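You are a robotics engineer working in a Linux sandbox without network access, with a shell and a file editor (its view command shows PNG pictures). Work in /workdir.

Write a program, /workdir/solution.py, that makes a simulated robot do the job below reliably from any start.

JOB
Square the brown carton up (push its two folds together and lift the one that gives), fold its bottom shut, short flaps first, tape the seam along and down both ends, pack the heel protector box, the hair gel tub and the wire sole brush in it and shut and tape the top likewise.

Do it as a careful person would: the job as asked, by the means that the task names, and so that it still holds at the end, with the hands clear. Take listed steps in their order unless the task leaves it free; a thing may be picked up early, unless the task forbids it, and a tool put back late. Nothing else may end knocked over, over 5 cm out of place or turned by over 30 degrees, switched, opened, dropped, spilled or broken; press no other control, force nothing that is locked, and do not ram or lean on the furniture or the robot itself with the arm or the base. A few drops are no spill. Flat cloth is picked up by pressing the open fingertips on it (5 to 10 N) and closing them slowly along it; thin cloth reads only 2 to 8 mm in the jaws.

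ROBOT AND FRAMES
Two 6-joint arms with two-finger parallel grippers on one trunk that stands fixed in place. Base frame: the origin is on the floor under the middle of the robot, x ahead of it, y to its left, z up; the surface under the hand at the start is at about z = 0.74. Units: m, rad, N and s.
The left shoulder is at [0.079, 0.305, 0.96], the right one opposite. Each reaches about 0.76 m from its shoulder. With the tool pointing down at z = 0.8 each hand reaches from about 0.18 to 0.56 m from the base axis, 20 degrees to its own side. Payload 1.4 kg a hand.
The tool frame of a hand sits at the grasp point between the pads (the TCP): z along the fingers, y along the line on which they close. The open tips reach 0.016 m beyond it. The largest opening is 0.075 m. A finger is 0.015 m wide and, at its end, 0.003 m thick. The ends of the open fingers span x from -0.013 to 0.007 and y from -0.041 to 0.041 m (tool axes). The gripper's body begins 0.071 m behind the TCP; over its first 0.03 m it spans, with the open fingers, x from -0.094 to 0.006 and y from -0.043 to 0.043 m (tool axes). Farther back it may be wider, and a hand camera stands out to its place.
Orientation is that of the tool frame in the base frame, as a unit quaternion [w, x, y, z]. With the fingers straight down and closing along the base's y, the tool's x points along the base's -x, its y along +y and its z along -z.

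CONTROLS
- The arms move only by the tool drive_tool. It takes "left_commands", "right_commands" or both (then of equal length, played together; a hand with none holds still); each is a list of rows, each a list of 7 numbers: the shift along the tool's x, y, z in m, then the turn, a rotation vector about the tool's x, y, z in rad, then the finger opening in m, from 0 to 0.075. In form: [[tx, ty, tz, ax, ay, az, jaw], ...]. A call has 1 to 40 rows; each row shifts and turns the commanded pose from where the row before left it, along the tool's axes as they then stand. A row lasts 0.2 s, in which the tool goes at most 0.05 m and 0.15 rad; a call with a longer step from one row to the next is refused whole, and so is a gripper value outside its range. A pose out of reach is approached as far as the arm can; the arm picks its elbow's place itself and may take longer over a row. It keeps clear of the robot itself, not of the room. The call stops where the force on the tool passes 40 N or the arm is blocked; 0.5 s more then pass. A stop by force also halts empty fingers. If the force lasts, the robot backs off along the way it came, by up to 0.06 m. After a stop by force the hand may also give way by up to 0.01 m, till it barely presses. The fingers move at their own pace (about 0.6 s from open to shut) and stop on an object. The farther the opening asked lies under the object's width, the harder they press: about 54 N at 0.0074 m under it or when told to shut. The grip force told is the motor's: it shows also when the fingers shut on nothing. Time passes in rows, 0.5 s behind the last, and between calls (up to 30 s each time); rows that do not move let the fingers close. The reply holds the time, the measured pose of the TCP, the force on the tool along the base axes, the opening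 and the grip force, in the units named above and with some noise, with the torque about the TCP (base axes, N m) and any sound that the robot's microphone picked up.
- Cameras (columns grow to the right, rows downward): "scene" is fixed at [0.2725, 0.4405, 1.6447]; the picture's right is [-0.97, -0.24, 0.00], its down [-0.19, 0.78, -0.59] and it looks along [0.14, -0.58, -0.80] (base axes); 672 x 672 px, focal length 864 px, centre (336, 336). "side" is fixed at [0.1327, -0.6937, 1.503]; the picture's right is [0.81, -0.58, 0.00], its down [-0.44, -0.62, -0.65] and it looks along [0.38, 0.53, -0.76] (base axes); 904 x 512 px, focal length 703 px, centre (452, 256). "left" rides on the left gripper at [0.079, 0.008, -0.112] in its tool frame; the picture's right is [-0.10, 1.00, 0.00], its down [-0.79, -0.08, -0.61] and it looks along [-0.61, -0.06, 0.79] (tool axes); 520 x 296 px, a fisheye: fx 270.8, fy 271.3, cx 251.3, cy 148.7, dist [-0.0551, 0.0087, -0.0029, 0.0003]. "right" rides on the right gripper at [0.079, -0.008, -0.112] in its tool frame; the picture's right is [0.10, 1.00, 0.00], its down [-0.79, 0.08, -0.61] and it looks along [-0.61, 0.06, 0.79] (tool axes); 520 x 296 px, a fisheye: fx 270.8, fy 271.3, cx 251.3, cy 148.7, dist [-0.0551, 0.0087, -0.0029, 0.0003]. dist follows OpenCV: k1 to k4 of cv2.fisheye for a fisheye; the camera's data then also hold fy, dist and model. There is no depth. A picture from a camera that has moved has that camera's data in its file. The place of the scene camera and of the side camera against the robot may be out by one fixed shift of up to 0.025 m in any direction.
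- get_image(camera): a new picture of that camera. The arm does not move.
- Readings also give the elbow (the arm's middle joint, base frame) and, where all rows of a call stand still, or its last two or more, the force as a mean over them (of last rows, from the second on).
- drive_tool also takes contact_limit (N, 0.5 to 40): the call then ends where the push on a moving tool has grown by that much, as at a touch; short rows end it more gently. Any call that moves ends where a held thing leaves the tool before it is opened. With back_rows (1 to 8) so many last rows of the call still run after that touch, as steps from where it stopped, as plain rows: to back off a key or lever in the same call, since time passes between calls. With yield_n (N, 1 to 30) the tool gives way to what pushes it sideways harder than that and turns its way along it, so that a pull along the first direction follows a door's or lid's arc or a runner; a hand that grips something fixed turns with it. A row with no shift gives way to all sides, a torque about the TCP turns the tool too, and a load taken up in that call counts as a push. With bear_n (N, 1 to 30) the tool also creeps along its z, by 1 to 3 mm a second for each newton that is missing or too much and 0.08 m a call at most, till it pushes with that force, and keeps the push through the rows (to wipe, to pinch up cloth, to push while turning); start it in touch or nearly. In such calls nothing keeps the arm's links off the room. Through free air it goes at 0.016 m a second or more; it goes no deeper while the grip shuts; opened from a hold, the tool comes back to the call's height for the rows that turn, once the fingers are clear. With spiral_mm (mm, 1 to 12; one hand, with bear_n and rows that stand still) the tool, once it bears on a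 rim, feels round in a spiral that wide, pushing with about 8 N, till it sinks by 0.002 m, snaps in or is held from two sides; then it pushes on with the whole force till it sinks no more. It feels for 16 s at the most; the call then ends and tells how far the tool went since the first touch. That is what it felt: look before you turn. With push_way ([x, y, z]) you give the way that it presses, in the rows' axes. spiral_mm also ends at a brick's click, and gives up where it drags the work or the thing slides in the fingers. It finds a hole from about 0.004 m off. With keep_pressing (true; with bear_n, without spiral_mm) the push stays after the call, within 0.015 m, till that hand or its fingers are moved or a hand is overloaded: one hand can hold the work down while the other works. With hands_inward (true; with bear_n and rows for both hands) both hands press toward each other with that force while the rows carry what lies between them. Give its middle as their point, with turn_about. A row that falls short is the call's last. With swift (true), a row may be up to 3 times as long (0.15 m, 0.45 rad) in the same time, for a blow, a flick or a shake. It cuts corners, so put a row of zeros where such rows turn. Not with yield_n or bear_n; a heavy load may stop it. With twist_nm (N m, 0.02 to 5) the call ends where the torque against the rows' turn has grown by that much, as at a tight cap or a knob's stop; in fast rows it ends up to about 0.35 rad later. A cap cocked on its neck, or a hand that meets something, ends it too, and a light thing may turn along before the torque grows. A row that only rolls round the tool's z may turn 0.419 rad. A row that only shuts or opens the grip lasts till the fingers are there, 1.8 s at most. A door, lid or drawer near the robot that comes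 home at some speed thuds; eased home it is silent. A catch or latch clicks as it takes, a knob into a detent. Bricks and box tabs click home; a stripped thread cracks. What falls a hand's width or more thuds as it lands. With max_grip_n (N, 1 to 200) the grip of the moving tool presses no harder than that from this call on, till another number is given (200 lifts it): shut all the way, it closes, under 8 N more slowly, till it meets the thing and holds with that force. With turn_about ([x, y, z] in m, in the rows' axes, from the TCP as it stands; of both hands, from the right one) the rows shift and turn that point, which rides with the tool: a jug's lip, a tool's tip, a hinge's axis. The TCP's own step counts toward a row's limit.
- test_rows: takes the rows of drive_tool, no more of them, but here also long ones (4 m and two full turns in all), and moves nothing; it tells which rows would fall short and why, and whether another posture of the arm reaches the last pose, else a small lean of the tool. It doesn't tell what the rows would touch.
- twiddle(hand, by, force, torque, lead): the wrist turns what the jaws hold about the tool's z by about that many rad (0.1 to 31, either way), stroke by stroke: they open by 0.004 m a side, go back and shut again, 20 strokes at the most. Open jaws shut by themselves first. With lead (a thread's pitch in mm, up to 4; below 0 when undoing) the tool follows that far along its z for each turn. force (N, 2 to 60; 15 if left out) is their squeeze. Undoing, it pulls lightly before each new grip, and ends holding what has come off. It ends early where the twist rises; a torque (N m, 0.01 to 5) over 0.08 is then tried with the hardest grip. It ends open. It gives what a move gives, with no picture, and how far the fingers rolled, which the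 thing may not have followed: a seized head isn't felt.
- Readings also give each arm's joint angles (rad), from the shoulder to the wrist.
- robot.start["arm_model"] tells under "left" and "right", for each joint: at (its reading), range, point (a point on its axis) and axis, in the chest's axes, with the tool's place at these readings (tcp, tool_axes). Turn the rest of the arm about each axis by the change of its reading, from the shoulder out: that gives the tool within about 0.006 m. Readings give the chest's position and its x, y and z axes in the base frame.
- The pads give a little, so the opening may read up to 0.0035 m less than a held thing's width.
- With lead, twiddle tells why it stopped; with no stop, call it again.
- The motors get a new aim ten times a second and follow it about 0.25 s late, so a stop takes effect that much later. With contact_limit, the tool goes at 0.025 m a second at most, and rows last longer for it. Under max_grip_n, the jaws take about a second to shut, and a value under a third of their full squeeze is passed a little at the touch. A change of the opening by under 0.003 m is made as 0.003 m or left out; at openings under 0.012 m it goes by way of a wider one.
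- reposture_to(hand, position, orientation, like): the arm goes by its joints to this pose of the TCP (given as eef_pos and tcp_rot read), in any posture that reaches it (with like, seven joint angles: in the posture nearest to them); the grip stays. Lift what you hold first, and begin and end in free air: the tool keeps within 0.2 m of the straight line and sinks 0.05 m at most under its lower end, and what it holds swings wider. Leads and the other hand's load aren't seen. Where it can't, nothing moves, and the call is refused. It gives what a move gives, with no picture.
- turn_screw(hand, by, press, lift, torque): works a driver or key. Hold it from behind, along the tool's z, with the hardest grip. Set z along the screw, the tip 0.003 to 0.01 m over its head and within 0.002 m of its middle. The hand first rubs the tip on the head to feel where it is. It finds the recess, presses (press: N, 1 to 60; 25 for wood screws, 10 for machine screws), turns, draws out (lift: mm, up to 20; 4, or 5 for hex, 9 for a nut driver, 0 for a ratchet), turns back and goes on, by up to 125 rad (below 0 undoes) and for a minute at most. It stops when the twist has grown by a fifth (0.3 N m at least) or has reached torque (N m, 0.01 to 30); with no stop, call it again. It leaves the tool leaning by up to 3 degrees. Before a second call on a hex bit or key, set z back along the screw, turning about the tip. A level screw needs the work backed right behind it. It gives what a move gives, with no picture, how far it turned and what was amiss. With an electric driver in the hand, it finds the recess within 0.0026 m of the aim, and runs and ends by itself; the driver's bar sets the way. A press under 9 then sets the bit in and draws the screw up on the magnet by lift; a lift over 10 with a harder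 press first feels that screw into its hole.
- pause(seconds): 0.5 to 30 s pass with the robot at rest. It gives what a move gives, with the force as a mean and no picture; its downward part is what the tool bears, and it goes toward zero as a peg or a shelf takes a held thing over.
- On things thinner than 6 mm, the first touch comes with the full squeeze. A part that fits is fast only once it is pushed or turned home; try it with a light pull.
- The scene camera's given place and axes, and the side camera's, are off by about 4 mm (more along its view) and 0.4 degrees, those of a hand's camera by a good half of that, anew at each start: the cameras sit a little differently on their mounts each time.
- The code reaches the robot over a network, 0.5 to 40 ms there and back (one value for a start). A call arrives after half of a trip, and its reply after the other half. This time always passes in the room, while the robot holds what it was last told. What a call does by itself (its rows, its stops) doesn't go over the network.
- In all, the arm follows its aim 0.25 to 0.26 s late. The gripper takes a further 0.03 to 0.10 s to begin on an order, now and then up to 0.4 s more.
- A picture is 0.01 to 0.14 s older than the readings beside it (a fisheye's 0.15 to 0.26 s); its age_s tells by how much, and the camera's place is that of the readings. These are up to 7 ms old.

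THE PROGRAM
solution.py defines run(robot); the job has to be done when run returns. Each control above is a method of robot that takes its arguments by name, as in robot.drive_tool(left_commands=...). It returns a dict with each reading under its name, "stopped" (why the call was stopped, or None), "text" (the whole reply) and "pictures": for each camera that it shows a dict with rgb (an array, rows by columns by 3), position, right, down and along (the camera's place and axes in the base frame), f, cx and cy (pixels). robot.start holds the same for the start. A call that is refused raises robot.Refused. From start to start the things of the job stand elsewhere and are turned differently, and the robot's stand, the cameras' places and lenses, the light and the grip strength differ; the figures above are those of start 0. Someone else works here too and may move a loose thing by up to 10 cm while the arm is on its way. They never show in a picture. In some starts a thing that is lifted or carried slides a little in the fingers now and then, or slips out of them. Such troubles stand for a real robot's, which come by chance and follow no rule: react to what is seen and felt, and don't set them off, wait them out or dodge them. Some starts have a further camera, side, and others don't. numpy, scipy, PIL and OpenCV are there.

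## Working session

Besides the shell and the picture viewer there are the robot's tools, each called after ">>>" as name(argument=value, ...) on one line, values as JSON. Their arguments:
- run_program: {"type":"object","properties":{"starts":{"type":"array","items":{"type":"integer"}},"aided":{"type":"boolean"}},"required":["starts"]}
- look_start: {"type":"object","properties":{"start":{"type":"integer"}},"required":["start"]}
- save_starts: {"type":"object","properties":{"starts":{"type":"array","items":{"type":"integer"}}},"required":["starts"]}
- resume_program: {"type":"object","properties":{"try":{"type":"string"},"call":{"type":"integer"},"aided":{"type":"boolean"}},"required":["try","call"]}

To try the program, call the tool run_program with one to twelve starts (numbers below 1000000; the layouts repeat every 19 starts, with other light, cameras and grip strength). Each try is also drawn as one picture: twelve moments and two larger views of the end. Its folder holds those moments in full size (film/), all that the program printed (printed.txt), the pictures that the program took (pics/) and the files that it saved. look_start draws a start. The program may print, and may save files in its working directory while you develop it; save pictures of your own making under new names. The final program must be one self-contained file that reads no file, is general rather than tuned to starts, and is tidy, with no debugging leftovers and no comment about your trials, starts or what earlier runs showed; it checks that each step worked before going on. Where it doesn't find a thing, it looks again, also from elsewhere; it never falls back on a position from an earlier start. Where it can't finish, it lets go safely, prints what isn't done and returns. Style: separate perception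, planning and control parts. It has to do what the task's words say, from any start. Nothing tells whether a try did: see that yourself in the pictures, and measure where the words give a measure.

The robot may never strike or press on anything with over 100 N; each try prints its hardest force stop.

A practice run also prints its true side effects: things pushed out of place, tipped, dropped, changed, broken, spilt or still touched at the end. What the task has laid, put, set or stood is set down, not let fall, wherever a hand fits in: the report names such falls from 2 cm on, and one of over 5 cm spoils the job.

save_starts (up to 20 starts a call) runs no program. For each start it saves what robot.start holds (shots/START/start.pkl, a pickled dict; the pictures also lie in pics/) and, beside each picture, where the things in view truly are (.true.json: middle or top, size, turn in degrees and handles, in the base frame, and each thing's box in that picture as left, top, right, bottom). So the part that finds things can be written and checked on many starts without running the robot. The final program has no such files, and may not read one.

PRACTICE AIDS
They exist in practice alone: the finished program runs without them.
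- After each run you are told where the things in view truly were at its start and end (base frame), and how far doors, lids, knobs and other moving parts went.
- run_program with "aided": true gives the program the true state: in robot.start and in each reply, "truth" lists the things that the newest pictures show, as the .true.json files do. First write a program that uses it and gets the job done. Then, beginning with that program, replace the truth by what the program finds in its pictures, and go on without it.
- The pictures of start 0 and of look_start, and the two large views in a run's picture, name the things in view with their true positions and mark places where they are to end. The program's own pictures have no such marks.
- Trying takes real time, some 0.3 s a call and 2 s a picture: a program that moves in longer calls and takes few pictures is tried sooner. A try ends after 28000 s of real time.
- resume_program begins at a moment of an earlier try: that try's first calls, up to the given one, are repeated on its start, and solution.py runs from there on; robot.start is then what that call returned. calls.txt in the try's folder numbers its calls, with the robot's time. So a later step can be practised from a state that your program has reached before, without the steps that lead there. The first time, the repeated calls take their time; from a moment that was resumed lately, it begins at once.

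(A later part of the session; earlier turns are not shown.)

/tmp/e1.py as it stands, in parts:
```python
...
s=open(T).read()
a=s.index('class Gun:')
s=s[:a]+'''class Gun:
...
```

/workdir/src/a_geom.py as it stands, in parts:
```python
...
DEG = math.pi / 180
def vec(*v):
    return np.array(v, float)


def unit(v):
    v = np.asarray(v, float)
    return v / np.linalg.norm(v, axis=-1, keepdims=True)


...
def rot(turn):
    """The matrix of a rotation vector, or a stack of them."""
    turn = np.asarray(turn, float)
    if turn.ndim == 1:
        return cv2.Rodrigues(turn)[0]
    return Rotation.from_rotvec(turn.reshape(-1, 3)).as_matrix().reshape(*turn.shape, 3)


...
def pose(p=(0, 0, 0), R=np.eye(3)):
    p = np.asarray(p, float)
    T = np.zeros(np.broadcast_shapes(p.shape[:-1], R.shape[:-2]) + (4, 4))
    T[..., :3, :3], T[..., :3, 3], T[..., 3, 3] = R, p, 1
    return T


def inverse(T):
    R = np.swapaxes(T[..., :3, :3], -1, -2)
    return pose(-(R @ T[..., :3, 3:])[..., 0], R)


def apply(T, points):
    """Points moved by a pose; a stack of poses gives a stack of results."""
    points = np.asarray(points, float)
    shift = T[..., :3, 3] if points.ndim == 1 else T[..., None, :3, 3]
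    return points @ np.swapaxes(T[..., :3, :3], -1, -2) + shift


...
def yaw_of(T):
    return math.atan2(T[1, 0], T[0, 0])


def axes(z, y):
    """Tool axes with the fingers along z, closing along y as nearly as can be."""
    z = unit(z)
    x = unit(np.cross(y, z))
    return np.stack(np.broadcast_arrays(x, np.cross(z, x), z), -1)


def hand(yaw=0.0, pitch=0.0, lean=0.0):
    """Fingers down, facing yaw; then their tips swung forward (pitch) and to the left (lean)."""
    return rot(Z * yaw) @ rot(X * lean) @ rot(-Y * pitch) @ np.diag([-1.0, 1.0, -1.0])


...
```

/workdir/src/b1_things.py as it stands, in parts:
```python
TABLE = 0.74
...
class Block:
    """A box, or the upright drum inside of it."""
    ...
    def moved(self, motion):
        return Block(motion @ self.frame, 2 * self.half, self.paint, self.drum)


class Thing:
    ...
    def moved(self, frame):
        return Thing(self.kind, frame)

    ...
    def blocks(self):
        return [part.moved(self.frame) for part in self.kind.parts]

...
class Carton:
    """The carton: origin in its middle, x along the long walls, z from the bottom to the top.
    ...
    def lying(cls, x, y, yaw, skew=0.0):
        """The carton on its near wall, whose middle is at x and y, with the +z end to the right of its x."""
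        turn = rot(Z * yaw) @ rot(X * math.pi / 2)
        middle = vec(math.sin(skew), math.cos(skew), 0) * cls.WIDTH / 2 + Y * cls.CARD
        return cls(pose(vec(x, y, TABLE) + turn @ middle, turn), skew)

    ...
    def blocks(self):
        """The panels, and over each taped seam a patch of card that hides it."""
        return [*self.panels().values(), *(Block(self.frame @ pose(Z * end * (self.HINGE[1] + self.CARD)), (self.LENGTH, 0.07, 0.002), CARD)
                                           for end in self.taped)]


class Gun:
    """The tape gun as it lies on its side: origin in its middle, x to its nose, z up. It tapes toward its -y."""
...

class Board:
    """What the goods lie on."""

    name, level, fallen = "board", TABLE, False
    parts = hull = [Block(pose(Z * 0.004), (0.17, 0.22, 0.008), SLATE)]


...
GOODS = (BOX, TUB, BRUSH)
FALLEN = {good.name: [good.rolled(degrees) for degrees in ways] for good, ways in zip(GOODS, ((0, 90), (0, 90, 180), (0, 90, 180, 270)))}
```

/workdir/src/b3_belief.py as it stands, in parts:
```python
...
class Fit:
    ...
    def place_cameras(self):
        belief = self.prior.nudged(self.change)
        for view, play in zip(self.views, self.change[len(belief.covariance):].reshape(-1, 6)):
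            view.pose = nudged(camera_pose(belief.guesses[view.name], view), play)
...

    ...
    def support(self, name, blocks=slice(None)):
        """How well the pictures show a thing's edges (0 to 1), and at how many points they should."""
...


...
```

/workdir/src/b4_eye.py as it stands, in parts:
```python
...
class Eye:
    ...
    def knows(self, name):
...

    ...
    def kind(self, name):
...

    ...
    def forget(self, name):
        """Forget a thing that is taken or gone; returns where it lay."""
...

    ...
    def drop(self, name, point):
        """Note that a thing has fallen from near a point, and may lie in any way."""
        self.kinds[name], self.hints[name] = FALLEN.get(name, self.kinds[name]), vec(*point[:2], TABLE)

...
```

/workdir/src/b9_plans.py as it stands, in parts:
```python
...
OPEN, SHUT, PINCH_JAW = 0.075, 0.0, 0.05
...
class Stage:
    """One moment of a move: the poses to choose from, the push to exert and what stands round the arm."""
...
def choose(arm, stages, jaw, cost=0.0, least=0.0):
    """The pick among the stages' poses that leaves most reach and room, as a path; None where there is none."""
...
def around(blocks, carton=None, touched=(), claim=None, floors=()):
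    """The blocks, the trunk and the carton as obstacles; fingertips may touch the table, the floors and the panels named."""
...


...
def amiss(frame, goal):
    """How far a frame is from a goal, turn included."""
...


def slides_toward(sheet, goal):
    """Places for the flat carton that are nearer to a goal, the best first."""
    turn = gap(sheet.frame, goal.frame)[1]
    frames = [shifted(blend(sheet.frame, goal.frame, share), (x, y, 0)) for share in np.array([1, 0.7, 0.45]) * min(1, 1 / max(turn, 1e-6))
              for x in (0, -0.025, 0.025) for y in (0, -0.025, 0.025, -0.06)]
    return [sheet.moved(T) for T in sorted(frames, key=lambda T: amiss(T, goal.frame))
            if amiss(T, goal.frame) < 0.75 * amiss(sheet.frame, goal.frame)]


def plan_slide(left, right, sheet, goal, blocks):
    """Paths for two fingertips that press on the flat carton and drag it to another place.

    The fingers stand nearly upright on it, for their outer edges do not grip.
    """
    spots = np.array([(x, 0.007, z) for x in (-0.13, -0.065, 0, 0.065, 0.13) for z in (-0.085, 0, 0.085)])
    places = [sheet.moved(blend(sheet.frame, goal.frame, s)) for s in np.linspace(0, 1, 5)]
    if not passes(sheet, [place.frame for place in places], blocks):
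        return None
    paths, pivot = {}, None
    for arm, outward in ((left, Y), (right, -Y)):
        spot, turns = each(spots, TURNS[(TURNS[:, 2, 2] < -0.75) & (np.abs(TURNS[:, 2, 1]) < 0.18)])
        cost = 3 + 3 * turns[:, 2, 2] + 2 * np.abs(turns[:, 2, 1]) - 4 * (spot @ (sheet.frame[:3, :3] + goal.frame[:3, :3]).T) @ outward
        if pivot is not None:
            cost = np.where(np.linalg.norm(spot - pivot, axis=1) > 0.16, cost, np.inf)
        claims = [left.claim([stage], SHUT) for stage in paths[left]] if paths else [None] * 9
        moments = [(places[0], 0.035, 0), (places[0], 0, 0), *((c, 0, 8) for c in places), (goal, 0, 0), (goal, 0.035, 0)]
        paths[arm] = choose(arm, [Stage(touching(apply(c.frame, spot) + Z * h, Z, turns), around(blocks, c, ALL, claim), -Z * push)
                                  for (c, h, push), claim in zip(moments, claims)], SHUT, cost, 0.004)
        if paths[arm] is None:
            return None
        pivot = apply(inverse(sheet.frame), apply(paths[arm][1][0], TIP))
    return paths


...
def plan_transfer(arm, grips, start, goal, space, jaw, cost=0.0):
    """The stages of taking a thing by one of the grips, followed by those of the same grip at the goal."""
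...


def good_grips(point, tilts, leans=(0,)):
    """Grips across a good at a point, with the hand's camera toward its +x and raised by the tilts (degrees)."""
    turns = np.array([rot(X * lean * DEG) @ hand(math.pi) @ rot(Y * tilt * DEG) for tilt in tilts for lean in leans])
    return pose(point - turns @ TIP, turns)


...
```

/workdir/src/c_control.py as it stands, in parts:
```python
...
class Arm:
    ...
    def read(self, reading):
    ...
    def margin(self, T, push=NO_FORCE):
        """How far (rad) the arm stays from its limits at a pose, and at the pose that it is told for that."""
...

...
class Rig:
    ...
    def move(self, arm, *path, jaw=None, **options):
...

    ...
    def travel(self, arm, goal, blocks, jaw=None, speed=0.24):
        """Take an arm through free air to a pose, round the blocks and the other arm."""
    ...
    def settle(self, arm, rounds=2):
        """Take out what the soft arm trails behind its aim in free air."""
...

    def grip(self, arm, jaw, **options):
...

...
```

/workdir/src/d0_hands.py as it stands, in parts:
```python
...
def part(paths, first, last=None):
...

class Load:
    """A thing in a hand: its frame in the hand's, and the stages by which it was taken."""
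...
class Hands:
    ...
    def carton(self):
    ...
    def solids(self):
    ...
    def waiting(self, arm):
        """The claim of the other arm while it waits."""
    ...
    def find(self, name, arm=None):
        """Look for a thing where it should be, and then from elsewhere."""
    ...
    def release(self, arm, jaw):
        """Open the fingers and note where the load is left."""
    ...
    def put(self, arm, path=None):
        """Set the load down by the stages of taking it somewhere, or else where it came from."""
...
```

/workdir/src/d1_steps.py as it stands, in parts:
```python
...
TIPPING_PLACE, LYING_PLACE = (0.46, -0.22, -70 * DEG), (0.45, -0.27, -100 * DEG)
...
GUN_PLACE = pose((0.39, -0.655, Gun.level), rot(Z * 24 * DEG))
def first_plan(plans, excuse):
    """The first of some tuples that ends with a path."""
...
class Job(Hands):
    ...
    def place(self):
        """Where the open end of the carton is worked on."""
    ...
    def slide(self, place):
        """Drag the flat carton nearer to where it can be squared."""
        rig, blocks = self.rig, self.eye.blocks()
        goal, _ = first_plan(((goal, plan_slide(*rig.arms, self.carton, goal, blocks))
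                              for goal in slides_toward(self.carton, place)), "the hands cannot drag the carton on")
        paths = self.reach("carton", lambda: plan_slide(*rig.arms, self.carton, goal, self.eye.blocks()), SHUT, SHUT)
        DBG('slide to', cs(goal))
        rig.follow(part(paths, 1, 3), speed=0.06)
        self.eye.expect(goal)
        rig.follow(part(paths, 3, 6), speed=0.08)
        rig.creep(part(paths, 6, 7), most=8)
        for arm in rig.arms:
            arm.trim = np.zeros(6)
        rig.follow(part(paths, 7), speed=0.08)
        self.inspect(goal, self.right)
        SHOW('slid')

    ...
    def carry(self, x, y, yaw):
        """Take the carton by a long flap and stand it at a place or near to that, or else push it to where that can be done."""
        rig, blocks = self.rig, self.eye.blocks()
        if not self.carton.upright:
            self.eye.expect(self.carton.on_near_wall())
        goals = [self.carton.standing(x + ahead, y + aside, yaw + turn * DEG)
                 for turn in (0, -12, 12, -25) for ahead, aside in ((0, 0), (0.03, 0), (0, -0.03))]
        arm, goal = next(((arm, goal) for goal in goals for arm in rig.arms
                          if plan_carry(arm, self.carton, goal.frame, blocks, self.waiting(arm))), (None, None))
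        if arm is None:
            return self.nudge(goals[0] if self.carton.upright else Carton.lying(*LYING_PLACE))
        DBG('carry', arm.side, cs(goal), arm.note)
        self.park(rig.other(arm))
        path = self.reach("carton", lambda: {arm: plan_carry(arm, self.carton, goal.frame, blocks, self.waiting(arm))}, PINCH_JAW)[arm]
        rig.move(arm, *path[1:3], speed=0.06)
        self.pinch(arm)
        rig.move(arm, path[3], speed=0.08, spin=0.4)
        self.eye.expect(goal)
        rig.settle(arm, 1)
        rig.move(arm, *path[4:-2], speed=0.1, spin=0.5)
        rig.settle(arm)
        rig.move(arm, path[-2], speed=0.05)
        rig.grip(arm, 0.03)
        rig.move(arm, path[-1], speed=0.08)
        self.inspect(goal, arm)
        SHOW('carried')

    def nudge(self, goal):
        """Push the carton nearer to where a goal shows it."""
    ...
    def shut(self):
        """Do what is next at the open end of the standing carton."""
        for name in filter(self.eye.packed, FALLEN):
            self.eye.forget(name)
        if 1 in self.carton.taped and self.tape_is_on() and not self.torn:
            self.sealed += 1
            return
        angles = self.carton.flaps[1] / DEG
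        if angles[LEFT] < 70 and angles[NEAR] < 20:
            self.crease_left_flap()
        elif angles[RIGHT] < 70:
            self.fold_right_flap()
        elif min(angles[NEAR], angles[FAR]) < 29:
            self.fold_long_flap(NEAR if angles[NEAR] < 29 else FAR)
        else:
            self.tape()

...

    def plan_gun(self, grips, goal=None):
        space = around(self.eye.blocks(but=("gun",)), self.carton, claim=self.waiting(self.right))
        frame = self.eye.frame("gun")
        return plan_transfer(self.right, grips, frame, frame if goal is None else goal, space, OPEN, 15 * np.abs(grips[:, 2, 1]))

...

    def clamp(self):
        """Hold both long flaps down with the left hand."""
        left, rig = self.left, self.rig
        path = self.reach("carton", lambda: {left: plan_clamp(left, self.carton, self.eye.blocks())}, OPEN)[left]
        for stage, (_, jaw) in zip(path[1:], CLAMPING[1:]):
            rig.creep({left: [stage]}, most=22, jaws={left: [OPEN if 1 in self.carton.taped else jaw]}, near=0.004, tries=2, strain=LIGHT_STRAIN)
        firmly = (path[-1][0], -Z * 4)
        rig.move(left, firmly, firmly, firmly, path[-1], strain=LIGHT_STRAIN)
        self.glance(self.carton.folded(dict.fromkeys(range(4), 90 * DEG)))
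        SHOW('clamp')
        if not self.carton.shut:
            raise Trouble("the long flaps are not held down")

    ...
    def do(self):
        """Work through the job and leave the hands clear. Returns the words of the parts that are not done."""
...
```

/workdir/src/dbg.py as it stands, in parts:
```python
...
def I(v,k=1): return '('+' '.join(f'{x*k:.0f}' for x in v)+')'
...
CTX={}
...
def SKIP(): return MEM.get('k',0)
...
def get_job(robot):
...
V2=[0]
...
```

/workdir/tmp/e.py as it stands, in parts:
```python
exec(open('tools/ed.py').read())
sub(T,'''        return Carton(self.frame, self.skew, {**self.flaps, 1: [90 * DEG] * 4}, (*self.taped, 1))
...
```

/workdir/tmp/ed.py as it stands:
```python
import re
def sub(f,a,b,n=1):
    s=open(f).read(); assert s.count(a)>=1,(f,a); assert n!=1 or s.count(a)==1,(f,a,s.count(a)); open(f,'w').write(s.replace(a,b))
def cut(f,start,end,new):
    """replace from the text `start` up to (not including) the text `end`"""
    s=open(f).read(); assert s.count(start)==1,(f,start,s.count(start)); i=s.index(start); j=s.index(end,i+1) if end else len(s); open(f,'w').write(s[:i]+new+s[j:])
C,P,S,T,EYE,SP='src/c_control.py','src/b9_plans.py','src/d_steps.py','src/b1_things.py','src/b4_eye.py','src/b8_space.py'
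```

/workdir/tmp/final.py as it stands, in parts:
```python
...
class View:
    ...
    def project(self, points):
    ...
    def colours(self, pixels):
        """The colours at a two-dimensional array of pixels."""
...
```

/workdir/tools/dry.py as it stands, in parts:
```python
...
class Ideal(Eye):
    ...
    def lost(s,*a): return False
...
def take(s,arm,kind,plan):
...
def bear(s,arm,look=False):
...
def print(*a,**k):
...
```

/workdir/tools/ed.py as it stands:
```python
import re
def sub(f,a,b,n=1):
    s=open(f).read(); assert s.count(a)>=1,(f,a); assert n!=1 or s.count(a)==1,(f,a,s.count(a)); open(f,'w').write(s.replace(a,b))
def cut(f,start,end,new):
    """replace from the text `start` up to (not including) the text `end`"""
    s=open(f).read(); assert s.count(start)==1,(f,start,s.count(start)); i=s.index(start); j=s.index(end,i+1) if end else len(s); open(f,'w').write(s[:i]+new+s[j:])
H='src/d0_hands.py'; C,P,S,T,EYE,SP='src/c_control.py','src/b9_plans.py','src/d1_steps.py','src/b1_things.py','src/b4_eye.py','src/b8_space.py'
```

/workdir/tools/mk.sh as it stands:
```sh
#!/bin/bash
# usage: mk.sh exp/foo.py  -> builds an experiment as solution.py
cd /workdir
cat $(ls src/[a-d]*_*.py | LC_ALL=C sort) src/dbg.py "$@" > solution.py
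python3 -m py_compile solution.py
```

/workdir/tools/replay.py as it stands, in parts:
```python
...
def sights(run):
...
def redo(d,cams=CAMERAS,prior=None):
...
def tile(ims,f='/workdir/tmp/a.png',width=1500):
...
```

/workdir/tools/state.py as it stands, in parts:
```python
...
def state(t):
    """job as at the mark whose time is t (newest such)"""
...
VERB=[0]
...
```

```bash
cd /workdir && python3 - <<'E'
exec(open('tools/ed.py').read())
sub(P,'''    """Paths for two fingertips that press on the flat carton and drag it to another place.

    The fingers stand nearly upright on it, for their outer edges do not grip.
    """
    spots = np.array([(x, 0.007, z) for x in (-0.13, -0.065, 0, 0.065, 0.13) for z in (-0.085, 0, 0.085)])
''','''    """Paths for two fingertips that press on the carton, which is flat or lies taped on its side, and drag it to another place.

    The fingers stand nearly upright on it, for their outer edges do not grip.
    """
    spots = np.array([(x, 0.007, z) for x in (-0.13, -0.065, 0, 0.065, 0.13) for z in (-0.085, 0, 0.085)] if sheet.flat else
                     [(x, Carton.WIDTH / 2 + Carton.CARD, 0.028) for x in (-0.082, 0.082)])
''')
sub(P,'''"""Places for the flat carton that are nearer to a goal, the best first."""''','''"""Places for the lying carton that are nearer to a goal, the best first."""''')
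sub(S,'''        """Drag the flat carton nearer to where it can be squared."""''','''        """Drag the lying carton nearer to where a place shows it."""''')
sub(S,'''            return self.nudge(goals[0] if self.carton.upright else Carton.lying(*LYING_PLACE))
''','''            if self.carton.upright:
                return self.nudge(goals[0])
            return (self.slide if self.carton.taped else self.nudge)(Carton.lying(*LYING_PLACE))
''')
E
cat > exp/r.py <<'E'
def run(robot):
    CTX.update(most=3,upto=5)
    j=get_job(robot)
    try: builtins.print('LEFT',j.do()[:1])
    except SystemExit: builtins.print('stopped at task',SKIP())
E
tools/mk.sh exp/r.py
```

```text
(no output)
```

>>> resume_program(try="106_start44", call=439, aided=true)

```text
start 44: the program ran to its end; ended at 555 s after 52 calls; force stops 0; side effects: none; picture: runs/107_start44/film.png
truly, at the start (base frame, m): brown carton middle [0.396, -0.23, 0.742], turned -60.0 degrees; heel protector box middle [0.484, 0.194, 0.764], turned 114.0 degrees; brown carton inside top [0.36, -0.251, 0.808], turned -60.0 degrees; hair gel tub middle [0.438, 0.106, 0.766], turned 111.0 degrees; wire sole brush middle [0.35, 0.114, 0.761], turned 108.0 degrees; brown carton left bottom flap middle [0.312, -0.238, 0.748], turned to 0.0 degrees (shut 90.0, open 0.0); brown carton front bottom flap middle [0.326, -0.271, 0.742], turned to 0.0 degrees (shut 90.0, open 0.0); brown carton left wall middle [0.378, -0.199, 0.748], turned to 2.0 degrees (shut 90.0, open 0.0); brown carton back bottom flap middle [0.391, -0.383, 0.75], turned to 0.0 degrees (shut 90.0, open 0.0); brown carton left top flap middle [0.445, -0.16, 0.748], turned to 0.0 degrees (shut 90.0, open 0.0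); brown carton front top flap middle [0.466, -0.189, 0.742], turned to 0.0 degrees (shut 90.0, open 0.0); brown carton back wall middle [0.462, -0.342, 0.75], turned to 178.0 degrees (shut 90.0, open 0.0); brown carton right bottom flap middle [0.412, -0.411, 0.744], turned to -0.0 degrees (shut 90.0, open 0.0); goods board middle [0.426, 0.144, 0.744], turned 111.0 degrees; brown carton back top flap middle [0.532, -0.301, 0.75], turned to 0.0 degrees (shut 90.0, open 0.0); red tape gun middle [0.438, -0.598, 0.769], turned -20.0 degrees
truly, at the end (base frame, m): brown carton middle [0.53, -0.186, 0.79], turned -55.0 degrees; heel protector box middle [0.484, 0.194, 0.764], turned 114.0 degrees; hair gel tub middle [0.438, 0.106, 0.766], turned 111.0 degrees; wire sole brush middle [0.35, 0.114, 0.761], turned 108.0 degrees; brown carton left top flap middle [0.417, -0.141, 0.867], turned to 0.0 degrees (shut 90.0, open 0.0); brown carton left wall middle [0.417, -0.141, 0.79], turned to 89.7 degrees (shut 90.0, open 0.0); brown carton back top flap middle [0.421, -0.263, 0.871], turned to 1.1 degrees (shut 90.0, open 0.0); brown carton front top flap middle [0.532, -0.185, 0.871], turned to -3.6 degrees (shut 90.0, open 0.0); brown carton back wall middle [0.421, -0.263, 0.79], turned to 90.3 degrees (shut 90.0, open 0.0); red tape gun middle [0.386, -0.658, 0.769], turned 23.0 degrees; brown carton right top flap middle [0.534, -0.308, 0.867], turned to 0.0 degrees (shut 90.0, open 0.0); brown carton right wall middle [0.533, -0.308, 0.79], turned to 89.7 degrees (shut 90.0, open 0.0); goods board middle [0.426, 0.144, 0.744], turned 111.0 degrees; carton leaflet middle [0.747, -0.258, 0.873], turned -92.0 degrees
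truly, parts that move: brown carton left bottom flap turns from 90 (shut) to 0 (open) degrees: 0 at the start, -23.3 to 155 on the way, 89.9 at the end; brown carton front bottom flap turns from 90 (shut) to 0 (open) degrees: 0 at the start, -0.2 to 90.4 on the way, 90.2 at the end; brown carton left wall turns from 90 (shut) to 0 (open) degrees: 2 at the start, 2 to 135 on the way, 89.7 at the end; brown carton back bottom flap turns from 90 (shut) to 0 (open) degrees: 0 at the start, -20 to 90.4 on the way, 90.2 at the end; brown carton left top flap turns from 90 (shut) to 0 (open) degrees: 0 at the start, 0 to 0 on the way, 0 at the end; brown carton front top flap turns from 90 (shut) to 0 (open) degrees: 0 at the start, -17.7 to 3.5 on the way, -3.6 at the end; brown carton back wall turns from 90 (shut) to 0 (open) degrees: 178 at the start, 45 to 178 on the way, 90.3 at the end; brown carton right bottom flap turns from 90 (shut) to 0 (open) degrees: -0 at the start, -3.1 to 101.2 on the way, 89.8 at the end
stopped at task 5
```

```bash
cd /workdir && cut -c1-200 runs/107_start44/dev.txt; grep -n "Gun\b" src/*.py | grep -v "^src/b1" | cut -c1-170; sed -n 1,30p src/a_geom.py; grep -n "^def \|^class \|    def " src/a_geom.py; sed -n '/^def hand/,/^$/p' src/a_geom.py
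```

```text
resume at [498.1      0.3331   0.2961   1.0389   0.3591  -0.2374   0.9868] nearest 0.00047958315233121915
place (470 -220 -55)
slide to c(450 -251 809) yaw-100 z(-99 17 -0) sk-0 +(-0 0 0 2) -(90 90 90 90)
[slid] c(447 -252 809) yaw-102 z(-98 21 0) sk0 +(0 1 0 1)
<t528.0 c468> carry left c(470 -220 792) yaw-55 z(0 0 100) sk-0 +(0 0 -0 2) -(90 90 90 90) (0.58, 0.0204, 0.0274)
[carried] c(476 -225 790) yaw-55  sk0 +(0 -4 0 1)
<t555.1 c491> Done: turning the carton over
src/b4_eye.py:17:    NAMES = ("carton", *(kind.name for kind in (Gun, *GOODS, Board)))
src/b4_eye.py:23:        self.kinds = {kind.name: [kind] for kind in (Gun, *GOODS, Board)}  # the ways in which each thing may lie
src/b9_plans.py:471:_END, _TOP = Carton.LENGTH / 2 + Carton.CARD + Gun.RADIUS, Carton.HINGE[1] + Carton.CARD + Gun.RADIUS
src/b9_plans.py:489:        path.append((pose(apply(carton.frame, (x, 0, z)) - turn @ Gun.ROLLER, turn) @ inverse(hold), u * along - Z * down))
src/b9_plans.py:512:    if not (can_tape(right, carton, inverse(Gun.TAPING[0])) and plan_clamp(left, carton, blocks)
src/d1_steps.py:11:GUN_PLACE = pose((0.39, -0.655, Gun.level), rot(Z * 24 * DEG))
src/d1_steps.py:321:        self.put(self.right, self.take(self.right, Gun, lambda: self.plan_gun(Gun.CARRYING, goal))[3:])
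src/d1_steps.py:339:        right.point = apply(load.hold, Gun.ROLLER)
src/d1_steps.py:351:        right.point = apply(load.hold, Gun.ROLLER)
src/d1_steps.py:361:        if not self.eye.knows("gun") or self.eye.lost("gun") or not self.plan_gun(Gun.TAPING):
src/d1_steps.py:363:        if not can_tape(right, self.carton, inverse(Gun.TAPING[0])) or not plan_clamp(left, self.carton, self.eye.blocks()):
src/d1_steps.py:365:        self.take(right, Gun, lambda: self.plan_gun(Gun.TAPING))
src/d1_steps.py:379:        claim = right.claim(plan_taping(self.carton, self.loads[right].hold, OVER[-1:] + DOWN + CUTTING[:-1]), Gun.girth)
import copy
import math
import re
from functools import partial

import cv2
import numpy as np
from scipy import linalg, ndimage
from scipy.spatial.transform import Rotation

# =============================================================================
# Geometry
# =============================================================================

X, Y, Z = np.eye(3)
DEG = math.pi / 180


def vec(*v):
    return np.array(v, float)


def unit(v):
    v = np.asarray(v, float)
    return v / np.linalg.norm(v, axis=-1, keepdims=True)


def wrap(a):
    return (a + math.pi) % (2 * math.pi) - math.pi

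19:def vec(*v):
23:def unit(v):
28:def wrap(a):
32:def rot(turn):
40:def rotvec(R):
44:def pose(p=(0, 0, 0), R=np.eye(3)):
51:def inverse(T):
56:def apply(T, points):
63:def shifted(T, shift):
67:def nudged(T, change):
72:def turn_about(point, turn):
77:def blend(A, B, s):
82:def gap(A, B):
88:def yaw_of(T):
92:def axes(z, y):
99:def hand(yaw=0.0, pitch=0.0, lean=0.0):
104:class Kinematics:
107:    def __init__(self, model, chest):
132:    def mended(self, stand, offsets):
138:    def frames(self, q):
147:    def forward(self, q):
150:    def jacobian(self, q, point):
157:    def burden(self, q, cargo_at=(0, 0, 0), cargo=0.0):
164:    def _angles(self, T):
183:    def joints(self, T):
186:    def slack(self, q):
190:    def margin(self, T):
def hand(yaw=0.0, pitch=0.0, lean=0.0):
    """Fingers down, facing yaw; then their tips swung forward (pitch) and to the left (lean)."""
    return rot(Z * yaw) @ rot(X * lean) @ rot(-Y * pitch) @ np.diag([-1.0, 1.0, -1.0])
```

```bash
cd /workdir && cat > tmp/plate.py <<'E'
exec(open('/workdir/tools/replay.py').read().split("if __name__")[0])
FLIP=pose(R=rot(X*math.pi))
class FG(Gun):
    fallen=True
    parts=[p.moved(FLIP) for p in Gun.parts]
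L=[d for d in sights('106_start41') if 975<d['t']<990]
T=pose((0.414,-0.702,0.767),rot(Z*71*DEG)@rot(-Y*5*DEG))
ims=[]
for d in L[:3]:
    eye=redo(d); eye.fit.place_cameras()
    v=[v for v in eye.fit.views if v.name=='right'][0]
    xs,ys=np.meshgrid(np.arange(-0.17,0.17,0.00045),np.arange(0.09,-0.09,-0.00045))
    P=apply(T,np.stack([xs,ys,0*xs+0.029],-1).reshape(-1,3))
    im=np.clip(v.colours(v.project(P)).reshape(*xs.shape,3)[:,:,::-1]*1.2,0,255).astype(np.uint8).copy()
    for x in np.arange(-0.15,0.16,0.05): cv2.line(im,(int((x+.17)/.00045),0),(int((x+.17)/.00045),400),(0,255,0),1)
    for y in (-0.05,0,0.05): cv2.line(im,(0,int((0.09-y)/.00045)),(760,int((0.09-y)/.00045)),(0,255,0),1)
    ims.append(im)
tile(ims,width=1600)
E
python3 tmp/plate.py
```

```text
Traceback (most recent call last):
  File "/workdir/tmp/plate.py", line 14, in <module>
    im=np.clip(v.colours(v.project(P)).reshape(*xs.shape,3)[:,:,::-1]*1.2,0,255).astype(np.uint8).copy()
               ~~~~~~~~~^^^^^^^^^^^^^^
  File "/workdir/src/b0_camera.py", line 80, in colours
    return cv2.remap(self.rgb, pixels[..., 0], pixels[..., 1], cv2.INTER_LINEAR, borderMode=cv2.BORDER_REPLICATE)
           ~~~~~~~~~^^^^^^^^^^^^^^^^^^^^^^^^^^^^^^^^^^^^^^^^^^^^^^^^^^^^^^^^^^^^^^^^^^^^^^^^^^^^^^^^^^^^^^^^^^^^^
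cv2.error: OpenCV(4.12.0) /io/opencv/modules/imgproc/src/imgwarp.cpp:1713: error: (-215:Assertion failed) dst.cols < SHRT_MAX && dst.rows < SHRT_MAX && src.cols < SHRT_MAX && src.rows < SHRT_MAX in function 'remap'
```

View /workdir/tmp/a.png

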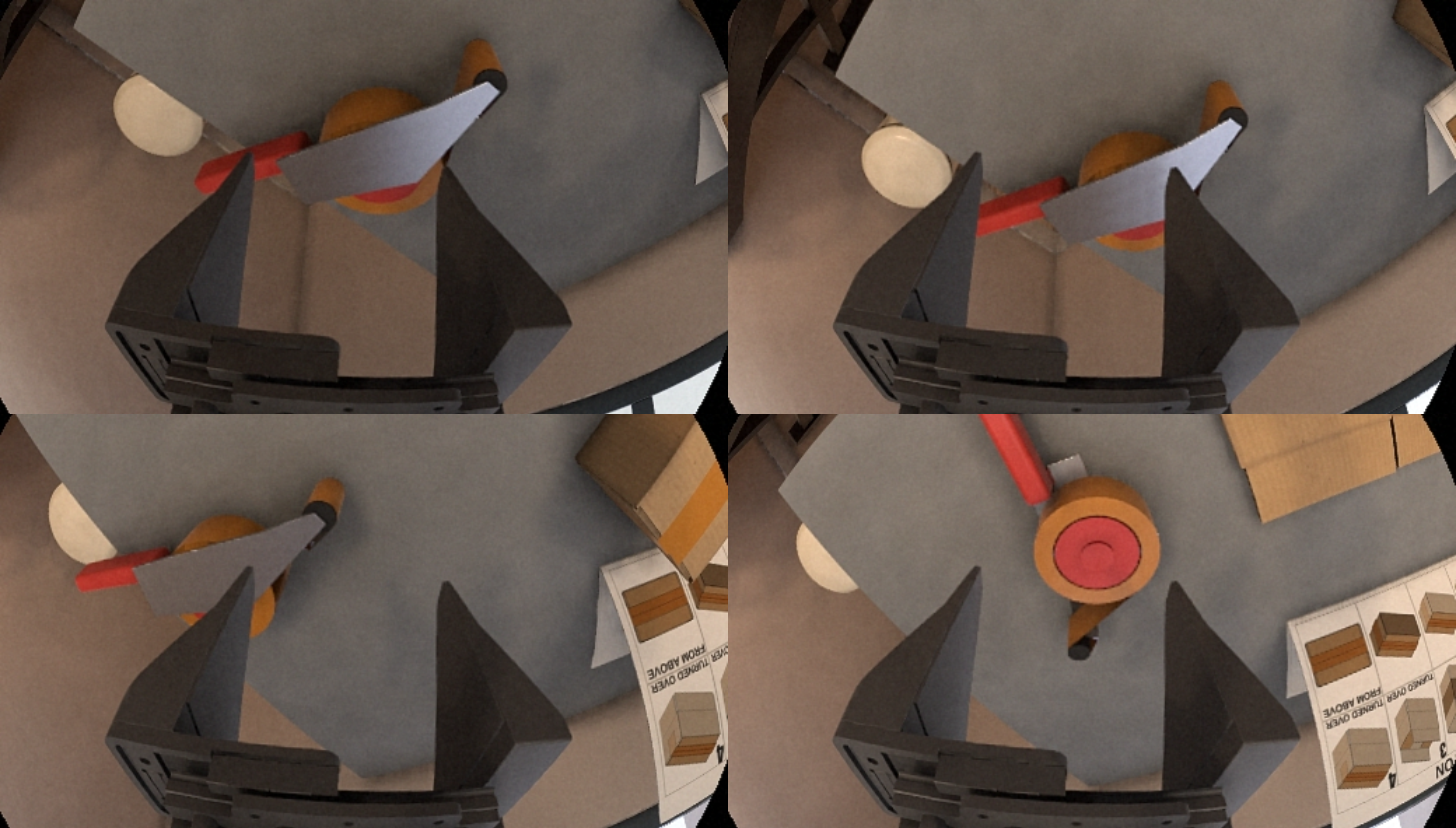

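```bash
cd /workdir && sed -i 's/v.colours(v.project(P)).reshape(\*xs.shape,3)/v.colours(v.project(P).reshape(*xs.shape,2))/' tmp/plate.py && python3 tmp/plate.py && python3 -c "
import cv2; im=cv2.imread('tmp/a.png'); cv2.imwrite('tmp/b.png',im[:400])" && echo ok
```

```text
ok
```

View /workdir/tmp/b.png

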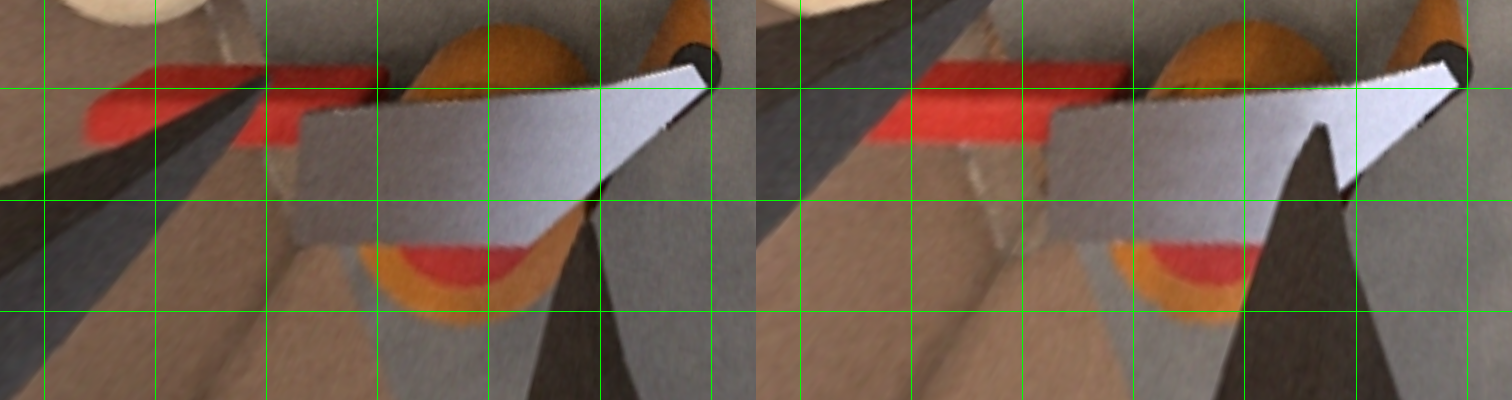

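```bash
cd /workdir && python3 - <<'E'
exec(open('tools/ed.py').read())
sub(T,'''class Board:
''','''class FlippedGun(Gun):
    """The tape gun as it may lie after a fall, with its side plate up. It is gripped so lightly that it can swing."""

    level, fallen, squeeze, heavy_at = TABLE + 0.026, True, 12, vec(-0.132, 0.0177, 0)
    parts, hull = ([part.moved(pose(R=rot(X * math.pi))) for part in these] for these in (Gun.parts, Gun.hull))
    parts += [Block(pose((x, y, 0.028), rot(Z * yaw * DEG)), (length, width, 0.002)) for x, y, yaw, length, width in (
        (0.0105, 0.0055, 0, 0.103, 0.059), (0.029, 0.0255, 5, 0.135, 0.03), (0.098, 0.016, 42, 0.108, 0.014),
        (0.071, 0.01, 42, 0.06, 0.04), (0.105, 0.038, 15, 0.05, 0.02))]


class Board:
''')
sub(T,'''(0, 90, 180, 270)))}
''','''(0, 90, 180, 270)))}
FALLEN[Gun.name] = [Gun, FlippedGun]
''')
sub(EYE,"FALLEN.get(name, self.kinds[name])","FALLEN[name]")
sub(S,"filter(self.eye.packed, FALLEN)","filter(self.eye.packed, [good.name for good in GOODS])")
sub(P,'''def good_grips(''','''def plan_righting(arm, frame, goal, space):
    """A path that raises the flipped gun by the end of its handle till it hangs, and one that lays it down the other way at a goal."""
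    length, pitches = 0.283, np.arange(-20, 31, 10) * DEG
    way = [length * vec(max(0, math.cos(50 * DEG) - math.cos(a)), 0, math.sin(a)) for a in np.array([0, 8, 30, 50, 60, 70, 80, 90]) * DEG]
    way = [Z * 0.07, *way, way[-1] + Z * 0.04]

    def swing(place, side, heading):
        turns = np.array([hand(0, pitch) @ rot(Z * heading) for pitch in pitches])
        stages = [Stage(place @ pose(FlippedGun.heavy_at * (1, side, 1) + Z * 0.003 + offset, turns), space) for offset in way]
        return choose(arm, stages, OPEN, 2 * np.abs(pitches), -0.002)

    for heading in (0, math.pi):
        up, down = swing(frame, 1, heading), swing(goal, -1, math.pi - heading)
        if up and down:
            return up + down[::-1]
    return None


def good_grips(''')
cut(S,"    def plan_gun(self","    def clamp(self",'''    def room_for_gun(self):
        return around(self.eye.blocks(but=("gun",)), self.carton, claim=self.waiting(self.right))

    def plan_gun(self, grips, goal=None):
        frame = self.eye.frame("gun")
        return plan_transfer(self.right, grips, frame, frame if goal is None else goal, self.room_for_gun(), OPEN, 15 * np.abs(grips[:, 2, 1]))

    def gun_at(self, place):
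        return self.eye.knows("gun") and self.eye.kind("gun") is Gun and amiss(self.eye.frame("gun"), place) < 0.04

    def move_gun(self, goal):
        if not self.eye.knows("gun") or self.eye.lost("gun"):
            self.find("gun")
        if self.eye.kind("gun") is FlippedGun:
            return self.right_gun()
        self.put(self.right, self.take(self.right, Gun, lambda: self.plan_gun(Gun.CARRYING, goal))[3:])

    def right_gun(self):
        """Lay the flipped gun on its side plate again."""
        right, rig = self.right, self.rig

        def plan(goal):
            return plan_righting(right, self.eye.frame("gun"), goal, self.room_for_gun())

        goal, _ = first_plan(((goal, plan(goal)) for goal in (GUN_PLACE, self.homes["gun"])), "the hand cannot turn the gun over")
        path = self.take(right, FlippedGun, partial(plan, goal))
        half = len(path) // 2
        rig.move(right, *path[3:half], speed=0.08)
        self.loads[right].hold = inverse(right.pose) @ pose(right.pose[:3, 3] - Z * 0.132, axes(np.cross(right.pose[:3, 1], Z), right.pose[:3, 1]))
        self.bear(right)
        rig.travel(right, path[half][0], self.solids(), speed=0.1)
        self.bear(right)
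        rig.settle(right)
        rig.move(right, path[half + 1], speed=0.06)
        right.carry()
        rig.move(right, *path[half + 2:-1], speed=0.06)
        self.loads[right] = Load(Gun, inverse(right.pose) @ goal, None)
        self.release(right, OPEN)
        rig.move(right, path[-1], speed=0.1)
        self.find("gun")

''')
sub(S,'''        if not self.eye.knows("gun") or self.eye.lost("gun") or not self.plan_gun(Gun.TAPING):''','''        if not self.eye.knows("gun") or self.eye.lost("gun") or self.eye.kind("gun") is not Gun or not self.plan_gun(Gun.TAPING):''')
E
sed -n '/^def axes/,/^$/p' src/a_geom.py; grep -n "FALLEN" src/*.py | cut -c1-140
cat > tmp/flip.py <<'E'
exec(open('/workdir/tools/replay.py').read().split("if __name__")[0])
V2[0]=1
L=[d for d in sights('106_start41') if 975<d['t']<997]
for d in L:
    d['kinds']['gun']=FALLEN['gun']; eye=redo(d)
    if eye.knows('gun'): print(d['t'],eye.kind('gun').__name__,I(eye.frame('gun')[:3,3],1000),round(yaw_of(eye.frame('gun'))/DEG),I(eye.frame('gun')[:3,2],100),eye.fit.support('gun')); T=eye.frame('gun')
V2[0]=0
for run in ('106_start41','106_start44','106_start56'):
  for d in [d for d in sights(run) if 'gun' in d['sought'] and 'gun' not in d['prior'].guesses and d['t']<100]:
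    d['kinds']['gun']=FALLEN['gun']; eye=redo(d); print(run,d['t'],eye.knows('gun') and eye.kind('gun').__name__)
j=state(971.1); VERB[0]=1
p=plan_righting(j.right,T,GUN_PLACE,j.room_for_gun()); print(p and [I(s[0][:3,3],1000) for s in p],j.right.note)
R=p[9][0]; print(np.round(axes(np.cross(R[:3,1],Z),R[:3,1]),2))
E
python3 -u tmp/flip.py 2>&1 | cut -c1-420
```

```text
def axes(z, y):
    """Tool axes with the fingers along z, closing along y as nearly as can be."""
    z = unit(z)
    x = unit(np.cross(y, z))
    return np.stack(np.broadcast_arrays(x, np.cross(z, x), z), -1)

src/b1_things.py:271:FALLEN = {good.name: [good.rolled(degrees) for degrees in ways] for good, ways in zip(GOODS, ((0, 90), (0, 90, 180), (0
src/b1_things.py:272:FALLEN[Gun.name] = [Gun, FlippedGun]
src/b4_eye.py:78:        self.kinds[name], self.hints[name] = FALLEN[name], vec(*point[:2], TABLE)
    seek gun [(240, [0.09, 84.0]), (222, [0.05, 212.0]), (214, [0.16, 134.0]), (224, [0.03, 196.0]), (220, [0.07, 246.0]), (226, [0.08, 238.0]), (210, [0.07, 295.0]), (240, [0.14, 238.0])] 264
    seek gun [(225, [0.06, 95.0]), (198, [0.14, 144.0]), (194, [0.04, 193.0]), (210, [0.08, 169.0]), (205, [0.06, 274.0]), (197, [0.07, 333.0]), (220, [0.09, 238.0]), (193, [0.08, 342.0])] 260
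    seek gun [(284, [0.08, 105.0]), (306, [0.14, 175.0]), (250, [0.12, 156.0]), (245, [0.04, 206.0]), (279, [0.09, 283.0]), (290, [0.09, 216.0]), (388, [0.44, 306.0]), (263, [0.08, 356.0])] 325
984.4 FlippedGun (415 -700 767) 71 (-7 -8 99) (np.float64(0.44115876966086814), 306)
    seek gun [(294, [0.21, 159.0]), (296, [0.21, 141.0]), (291, [0.17, 129.0]), (289, [0.18, 158.0]), (277, [0.09, 158.0]), (269, [0.09, 206.0]), (294, [0.17, 89.0]), (302, [0.28, 183.0])] 288
    seek gun [(338, [0.12, 63.0]), (335, [0.07, 41.0]), (286, [0.05, 179.0]), (330, [0.13, 104.0]), (324, [0.1, 143.0]), (339, [0.2, 59.0]), (314, [0.09, 194.0]), (340, [0.24, 47.0])] 350
    seek gun [(263, [0.08, 162.0]), (311, [0.12, 58.0]), (263, [0.14, 163.0]), (228, [0.04, 278.0]), (297, [0.09, 138.0]), (313, [0.19, 71.0]), (292, [0.11, 196.0]), (316, [0.25, 44.0])] 319
106_start41 11.1 Gun
106_start44 11.3 Gun
106_start56 11.3 Gun
right
no reach; best -2.5184612162685416 [-0.13, -0.1, -0.11, -1.07, -2.52, -2.24, -1.89, -1.49, -1.03, -2.26]
right
no reach; best -2.60016639560004 [0.37, 0.55, 0.47, 0.09, -0.73, -0.92, -1.12, -1.3, -1.47, -2.6]
right
no reach; best -5.430810737503161 [-2.91, -2.31, -2.6, -3.94, -5.43, -4.98, -4.42, -3.75, -3.0, -4.25]
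right
no reach; best -4.400652325520254 [0.37, 0.58, 0.47, 0.08, -1.04, -1.62, -2.18, -2.71, -3.19, -4.4]
None (0.33, 0.1262, 0.1267)
Traceback (most recent call last):
  File "/workdir/tmp/flip.py", line 13, in <module>
    R=p[9][0]; print(np.round(axes(np.cross(R[:3,1],Z),R[:3,1]),2))
      ~^^^
TypeError: 'NoneType' object is not subscriptable
```

```bash
cd /workdir && cat > tmp/re.py <<'E'
exec(open('/workdir/tools/state.py').read())
j=state(971.1); R=j.right
for z in (0.96,0.98,1.0,1.02,1.05):
    print(z,[(r,[p for p in range(0,50,5) if R.kin.margin(pose(R.kin.base*(1,1,0)+rot(Z*-0.7)@vec(r,0,z),hand(-0.7,p*DEG)))>0.08][:1]) for r in (0.3,0.35,0.4,0.45,0.5,0.55,0.6)])
E
python3 tmp/re.py
```

```text
Traceback (most recent call last):
  File "/workdir/tmp/re.py", line 1, in <module>
    exec(open('/workdir/tools/state.py').read())
  File "<string>", line 1, in <module>
  File "<string>", line 1, in <module>
  File "<string>", line 1, in <module>
  File "/workdir/tmp/re.py", line 1, in <module>
    exec(open('/workdir/tools/state.py').read())
  File "<string>", line 1, in <module>
  File "<string>", line 1, in <module>
  File "<string>", line 2, in <module>
```

```bash
cd /workdir && mv tmp/re.py tmp/rch.py; rm -rf tmp/__pycache__; python3 tmp/rch.py
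```

```text
0.96 [(0.3, [0]), (0.35, [0]), (0.4, [5]), (0.45, [10]), (0.5, [20]), (0.55, [30]), (0.6, [40])]
0.98 [(0.3, [0]), (0.35, [0]), (0.4, [5]), (0.45, [15]), (0.5, [20]), (0.55, [35]), (0.6, [45])]
1.0 [(0.3, [0]), (0.35, [5]), (0.4, [10]), (0.45, [15]), (0.5, [25]), (0.55, [35]), (0.6, [45])]
1.02 [(0.3, [5]), (0.35, [10]), (0.4, [15]), (0.45, [20]), (0.5, [30]), (0.55, [40]), (0.6, [])]
1.05 [(0.3, [10]), (0.35, [15]), (0.4, [20]), (0.45, [25]), (0.5, [30]), (0.55, [40]), (0.6, [])]
```

```bash
cd /workdir && python3 - <<'E'
exec(open('tools/ed.py').read())
sub(T,"vec(-0.132, 0.0177, 0)","vec(-0.098, 0.0177, 0)")
cut(P,"def plan_righting(","def good_grips(",'''def plan_righting(arm, frame, goal, space):
    """A path that raises the flipped gun by its handle till it hangs, and one that lays it down the other way at a goal.

    The higher the hand is, the more it has to keep to the shoulder or else point away from it.
    """
    arc = [(max(0, 0.16 - 0.25 * math.cos(a)), 0, 0.22 * math.sin(a)) for a in np.array([0, 10, 30, 50, 60, 70, 80, 90]) * DEG]
    arc = np.array([(0, 0, 0.07), *arc, arc[-1] + Z * 0.03])
    pitch, slant, pull = (a.reshape(-1, 1) for a in np.meshgrid(np.arange(-20, 31, 10) * DEG, np.arange(0, 31, 6) * DEG, np.arange(7) * 0.03))

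    def swing(place, side, heading):
        grip = place @ pose(FlippedGun.heavy_at * (1, side, 1) + Z * 0.003)
        out = unit((grip[:3, 3] - arm.kin.base) * (1, 1, 0))
        turns = place[:3, :3] @ rot(-pitch * Y) @ hand(heading)
        stages = [Stage(pose(apply(grip, point) - out * pull * share, rot(np.cross(out, Z) * slant * share) @ turns), space)
                  for point, share in zip(arc, np.interp(arc[:, 2], (0.07, 0.22), (0, 1)))]
        return choose(arm, stages, OPEN, (np.abs(pitch) + 3 * slant + 6 * pull)[:, 0], -0.002)

    for heading in (0, math.pi):
        up, down = swing(frame, 1, heading), swing(goal, -1, math.pi - heading)
        if up and down:
            return up + down[::-1]
    return None


''')
sub(S,"- Z * 0.132,","- Z * 0.1,")
E
sed -i 's/^V2\[0\]=1/V2[0]=0/; s/975<d\[.t.\]<997/984<d["t"]<985/; s/^for run in (.*/for run in ():/' tmp/flip.py; cat >> tmp/flip.py <<'E'
VERB[0]=0
print([I(s[0][:3,2],100) for s in p])
j.eye.forget('gun') if j.eye.knows('gun') else 0
for x,y in ((0.4,-0.68),(0.4,-0.55),(0.5,-0.55),(0.33,-0.45)):
    print(x,y,''.join('.' if plan_righting(j.right,pose((x,y,0.766),rot(Z*a*DEG)),GUN_PLACE,j.room_for_gun()) else 'X' for a in range(-180,180,20)))
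E
python3 -u tmp/flip.py 2>&1 | cut -c1-520
```

```text
984.4 FlippedGun (415 -700 767) 71 (-7 -8 99) (np.float64(0.44115876966086814), 306)
right
no reach; best -0.05808014080661916 [-0.06, -0.05, -0.05, -0.06, -0.05, 0.03, 0.16, 0.31, 0.5, 0.49]
right
no reach; best -1.8604817298507659 [-1.86, -1.24, -1.52, 0.62, 0.98, 1.05, 1.04, 1.0, 0.94, 0.86]
None (0.3, 0.0642, 0.0642)
Traceback (most recent call last):
  File "/workdir/tmp/flip.py", line 13, in <module>
    R=p[9][0]; print(np.round(axes(np.cross(R[:3,1],Z),R[:3,1]),2))
      ~^^^
TypeError: 'NoneType' object is not subscriptable
```

```bash
cd /workdir && python3 - <<'E'
exec(open('tools/ed.py').read())
sub(P,'''    pitch, slant, pull = (a.reshape(-1, 1) for a in np.meshgrid(np.arange(-20, 31, 10) * DEG, np.arange(0, 31, 6) * DEG, np.arange(7) * 0.03))
''','''    slants = np.arange(0, 31, 6) * DEG
    pitch, low, high, pull = (a.reshape(-1, 1) for a in np.meshgrid(np.arange(-30, 31, 10) * DEG, slants[:4], slants, np.arange(7) * 0.03))
''')
sub(P,"rot(np.cross(out, Z) * slant * share) @ turns","rot(np.cross(out, Z) * (low + (high - low) * share)) @ turns")
sub(P,"(np.abs(pitch) + 3 * slant + 6 * pull)","(np.abs(pitch) + 6 * low + 3 * high + 6 * pull)")
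E
python3 -u tmp/flip.py 2>&1 | cut -c1-520
```

```text
984.4 FlippedGun (415 -700 767) 71 (-7 -8 99) (np.float64(0.44115876966086814), 306)
right
no reach; best -0.04387062098444616 [-0.04, -0.03, -0.04, -0.04, -0.03, 0.07, 0.21, 0.38, 0.59, 0.58]
['(361 -792 829)', '(366 -787 760)', '(364 -790 798)', '(350 -782 869)', '(334 -767 927)', '(339 -728 953)', '(347 -686 972)', '(358 -644 986)', '(371 -602 994)', '(369 -605 1023)', '(438 -620 1022)', '(438 -620 992)', '(399 -638 989)', '(362 -657 979)', '(327 -676 963)', '(298 -694 941)', '(304 -704 882)', '(308 -711 810)', '(308 -711 772)', '(308 -711 842)'] (0.3, 0.0642, 0.0642)
[[ 0.11  0.94 -0.32]
 [-0.04 -0.32 -0.95]
 [-0.99  0.12  0.  ]]
['(-5 -48 -87)', '(-5 -48 -87)', '(-5 -48 -87)', '(-5 -48 -87)', '(-5 -48 -87)', '(-5 -48 -87)', '(-5 -48 -87)', '(-5 -48 -87)', '(-5 -48 -87)', '(-5 -48 -87)', '(55 5 -83)', '(55 5 -83)', '(55 5 -84)', '(54 6 -84)', '(53 8 -84)', '(52 10 -85)', '(48 16 -86)', '(46 20 -87)', '(46 20 -87)', '(46 20 -87)']
0.4 -0.68 ..................
0.4 -0.55 ..................
0.5 -0.55 ..................
0.33 -0.45 ..................
```

```bash
cd /workdir && cat > exp/r.py <<'E'
def run(robot):
    CTX.update(most=3,upto=99)
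    j=get_job(robot); j.eye.kinds['gun']=FALLEN['gun']
    try: builtins.print('LEFT',j.do()[:1])
    except SystemExit: builtins.print('stopped at task',SKIP())
E
tools/mk.sh exp/r.py
```

```text
(no output)
```

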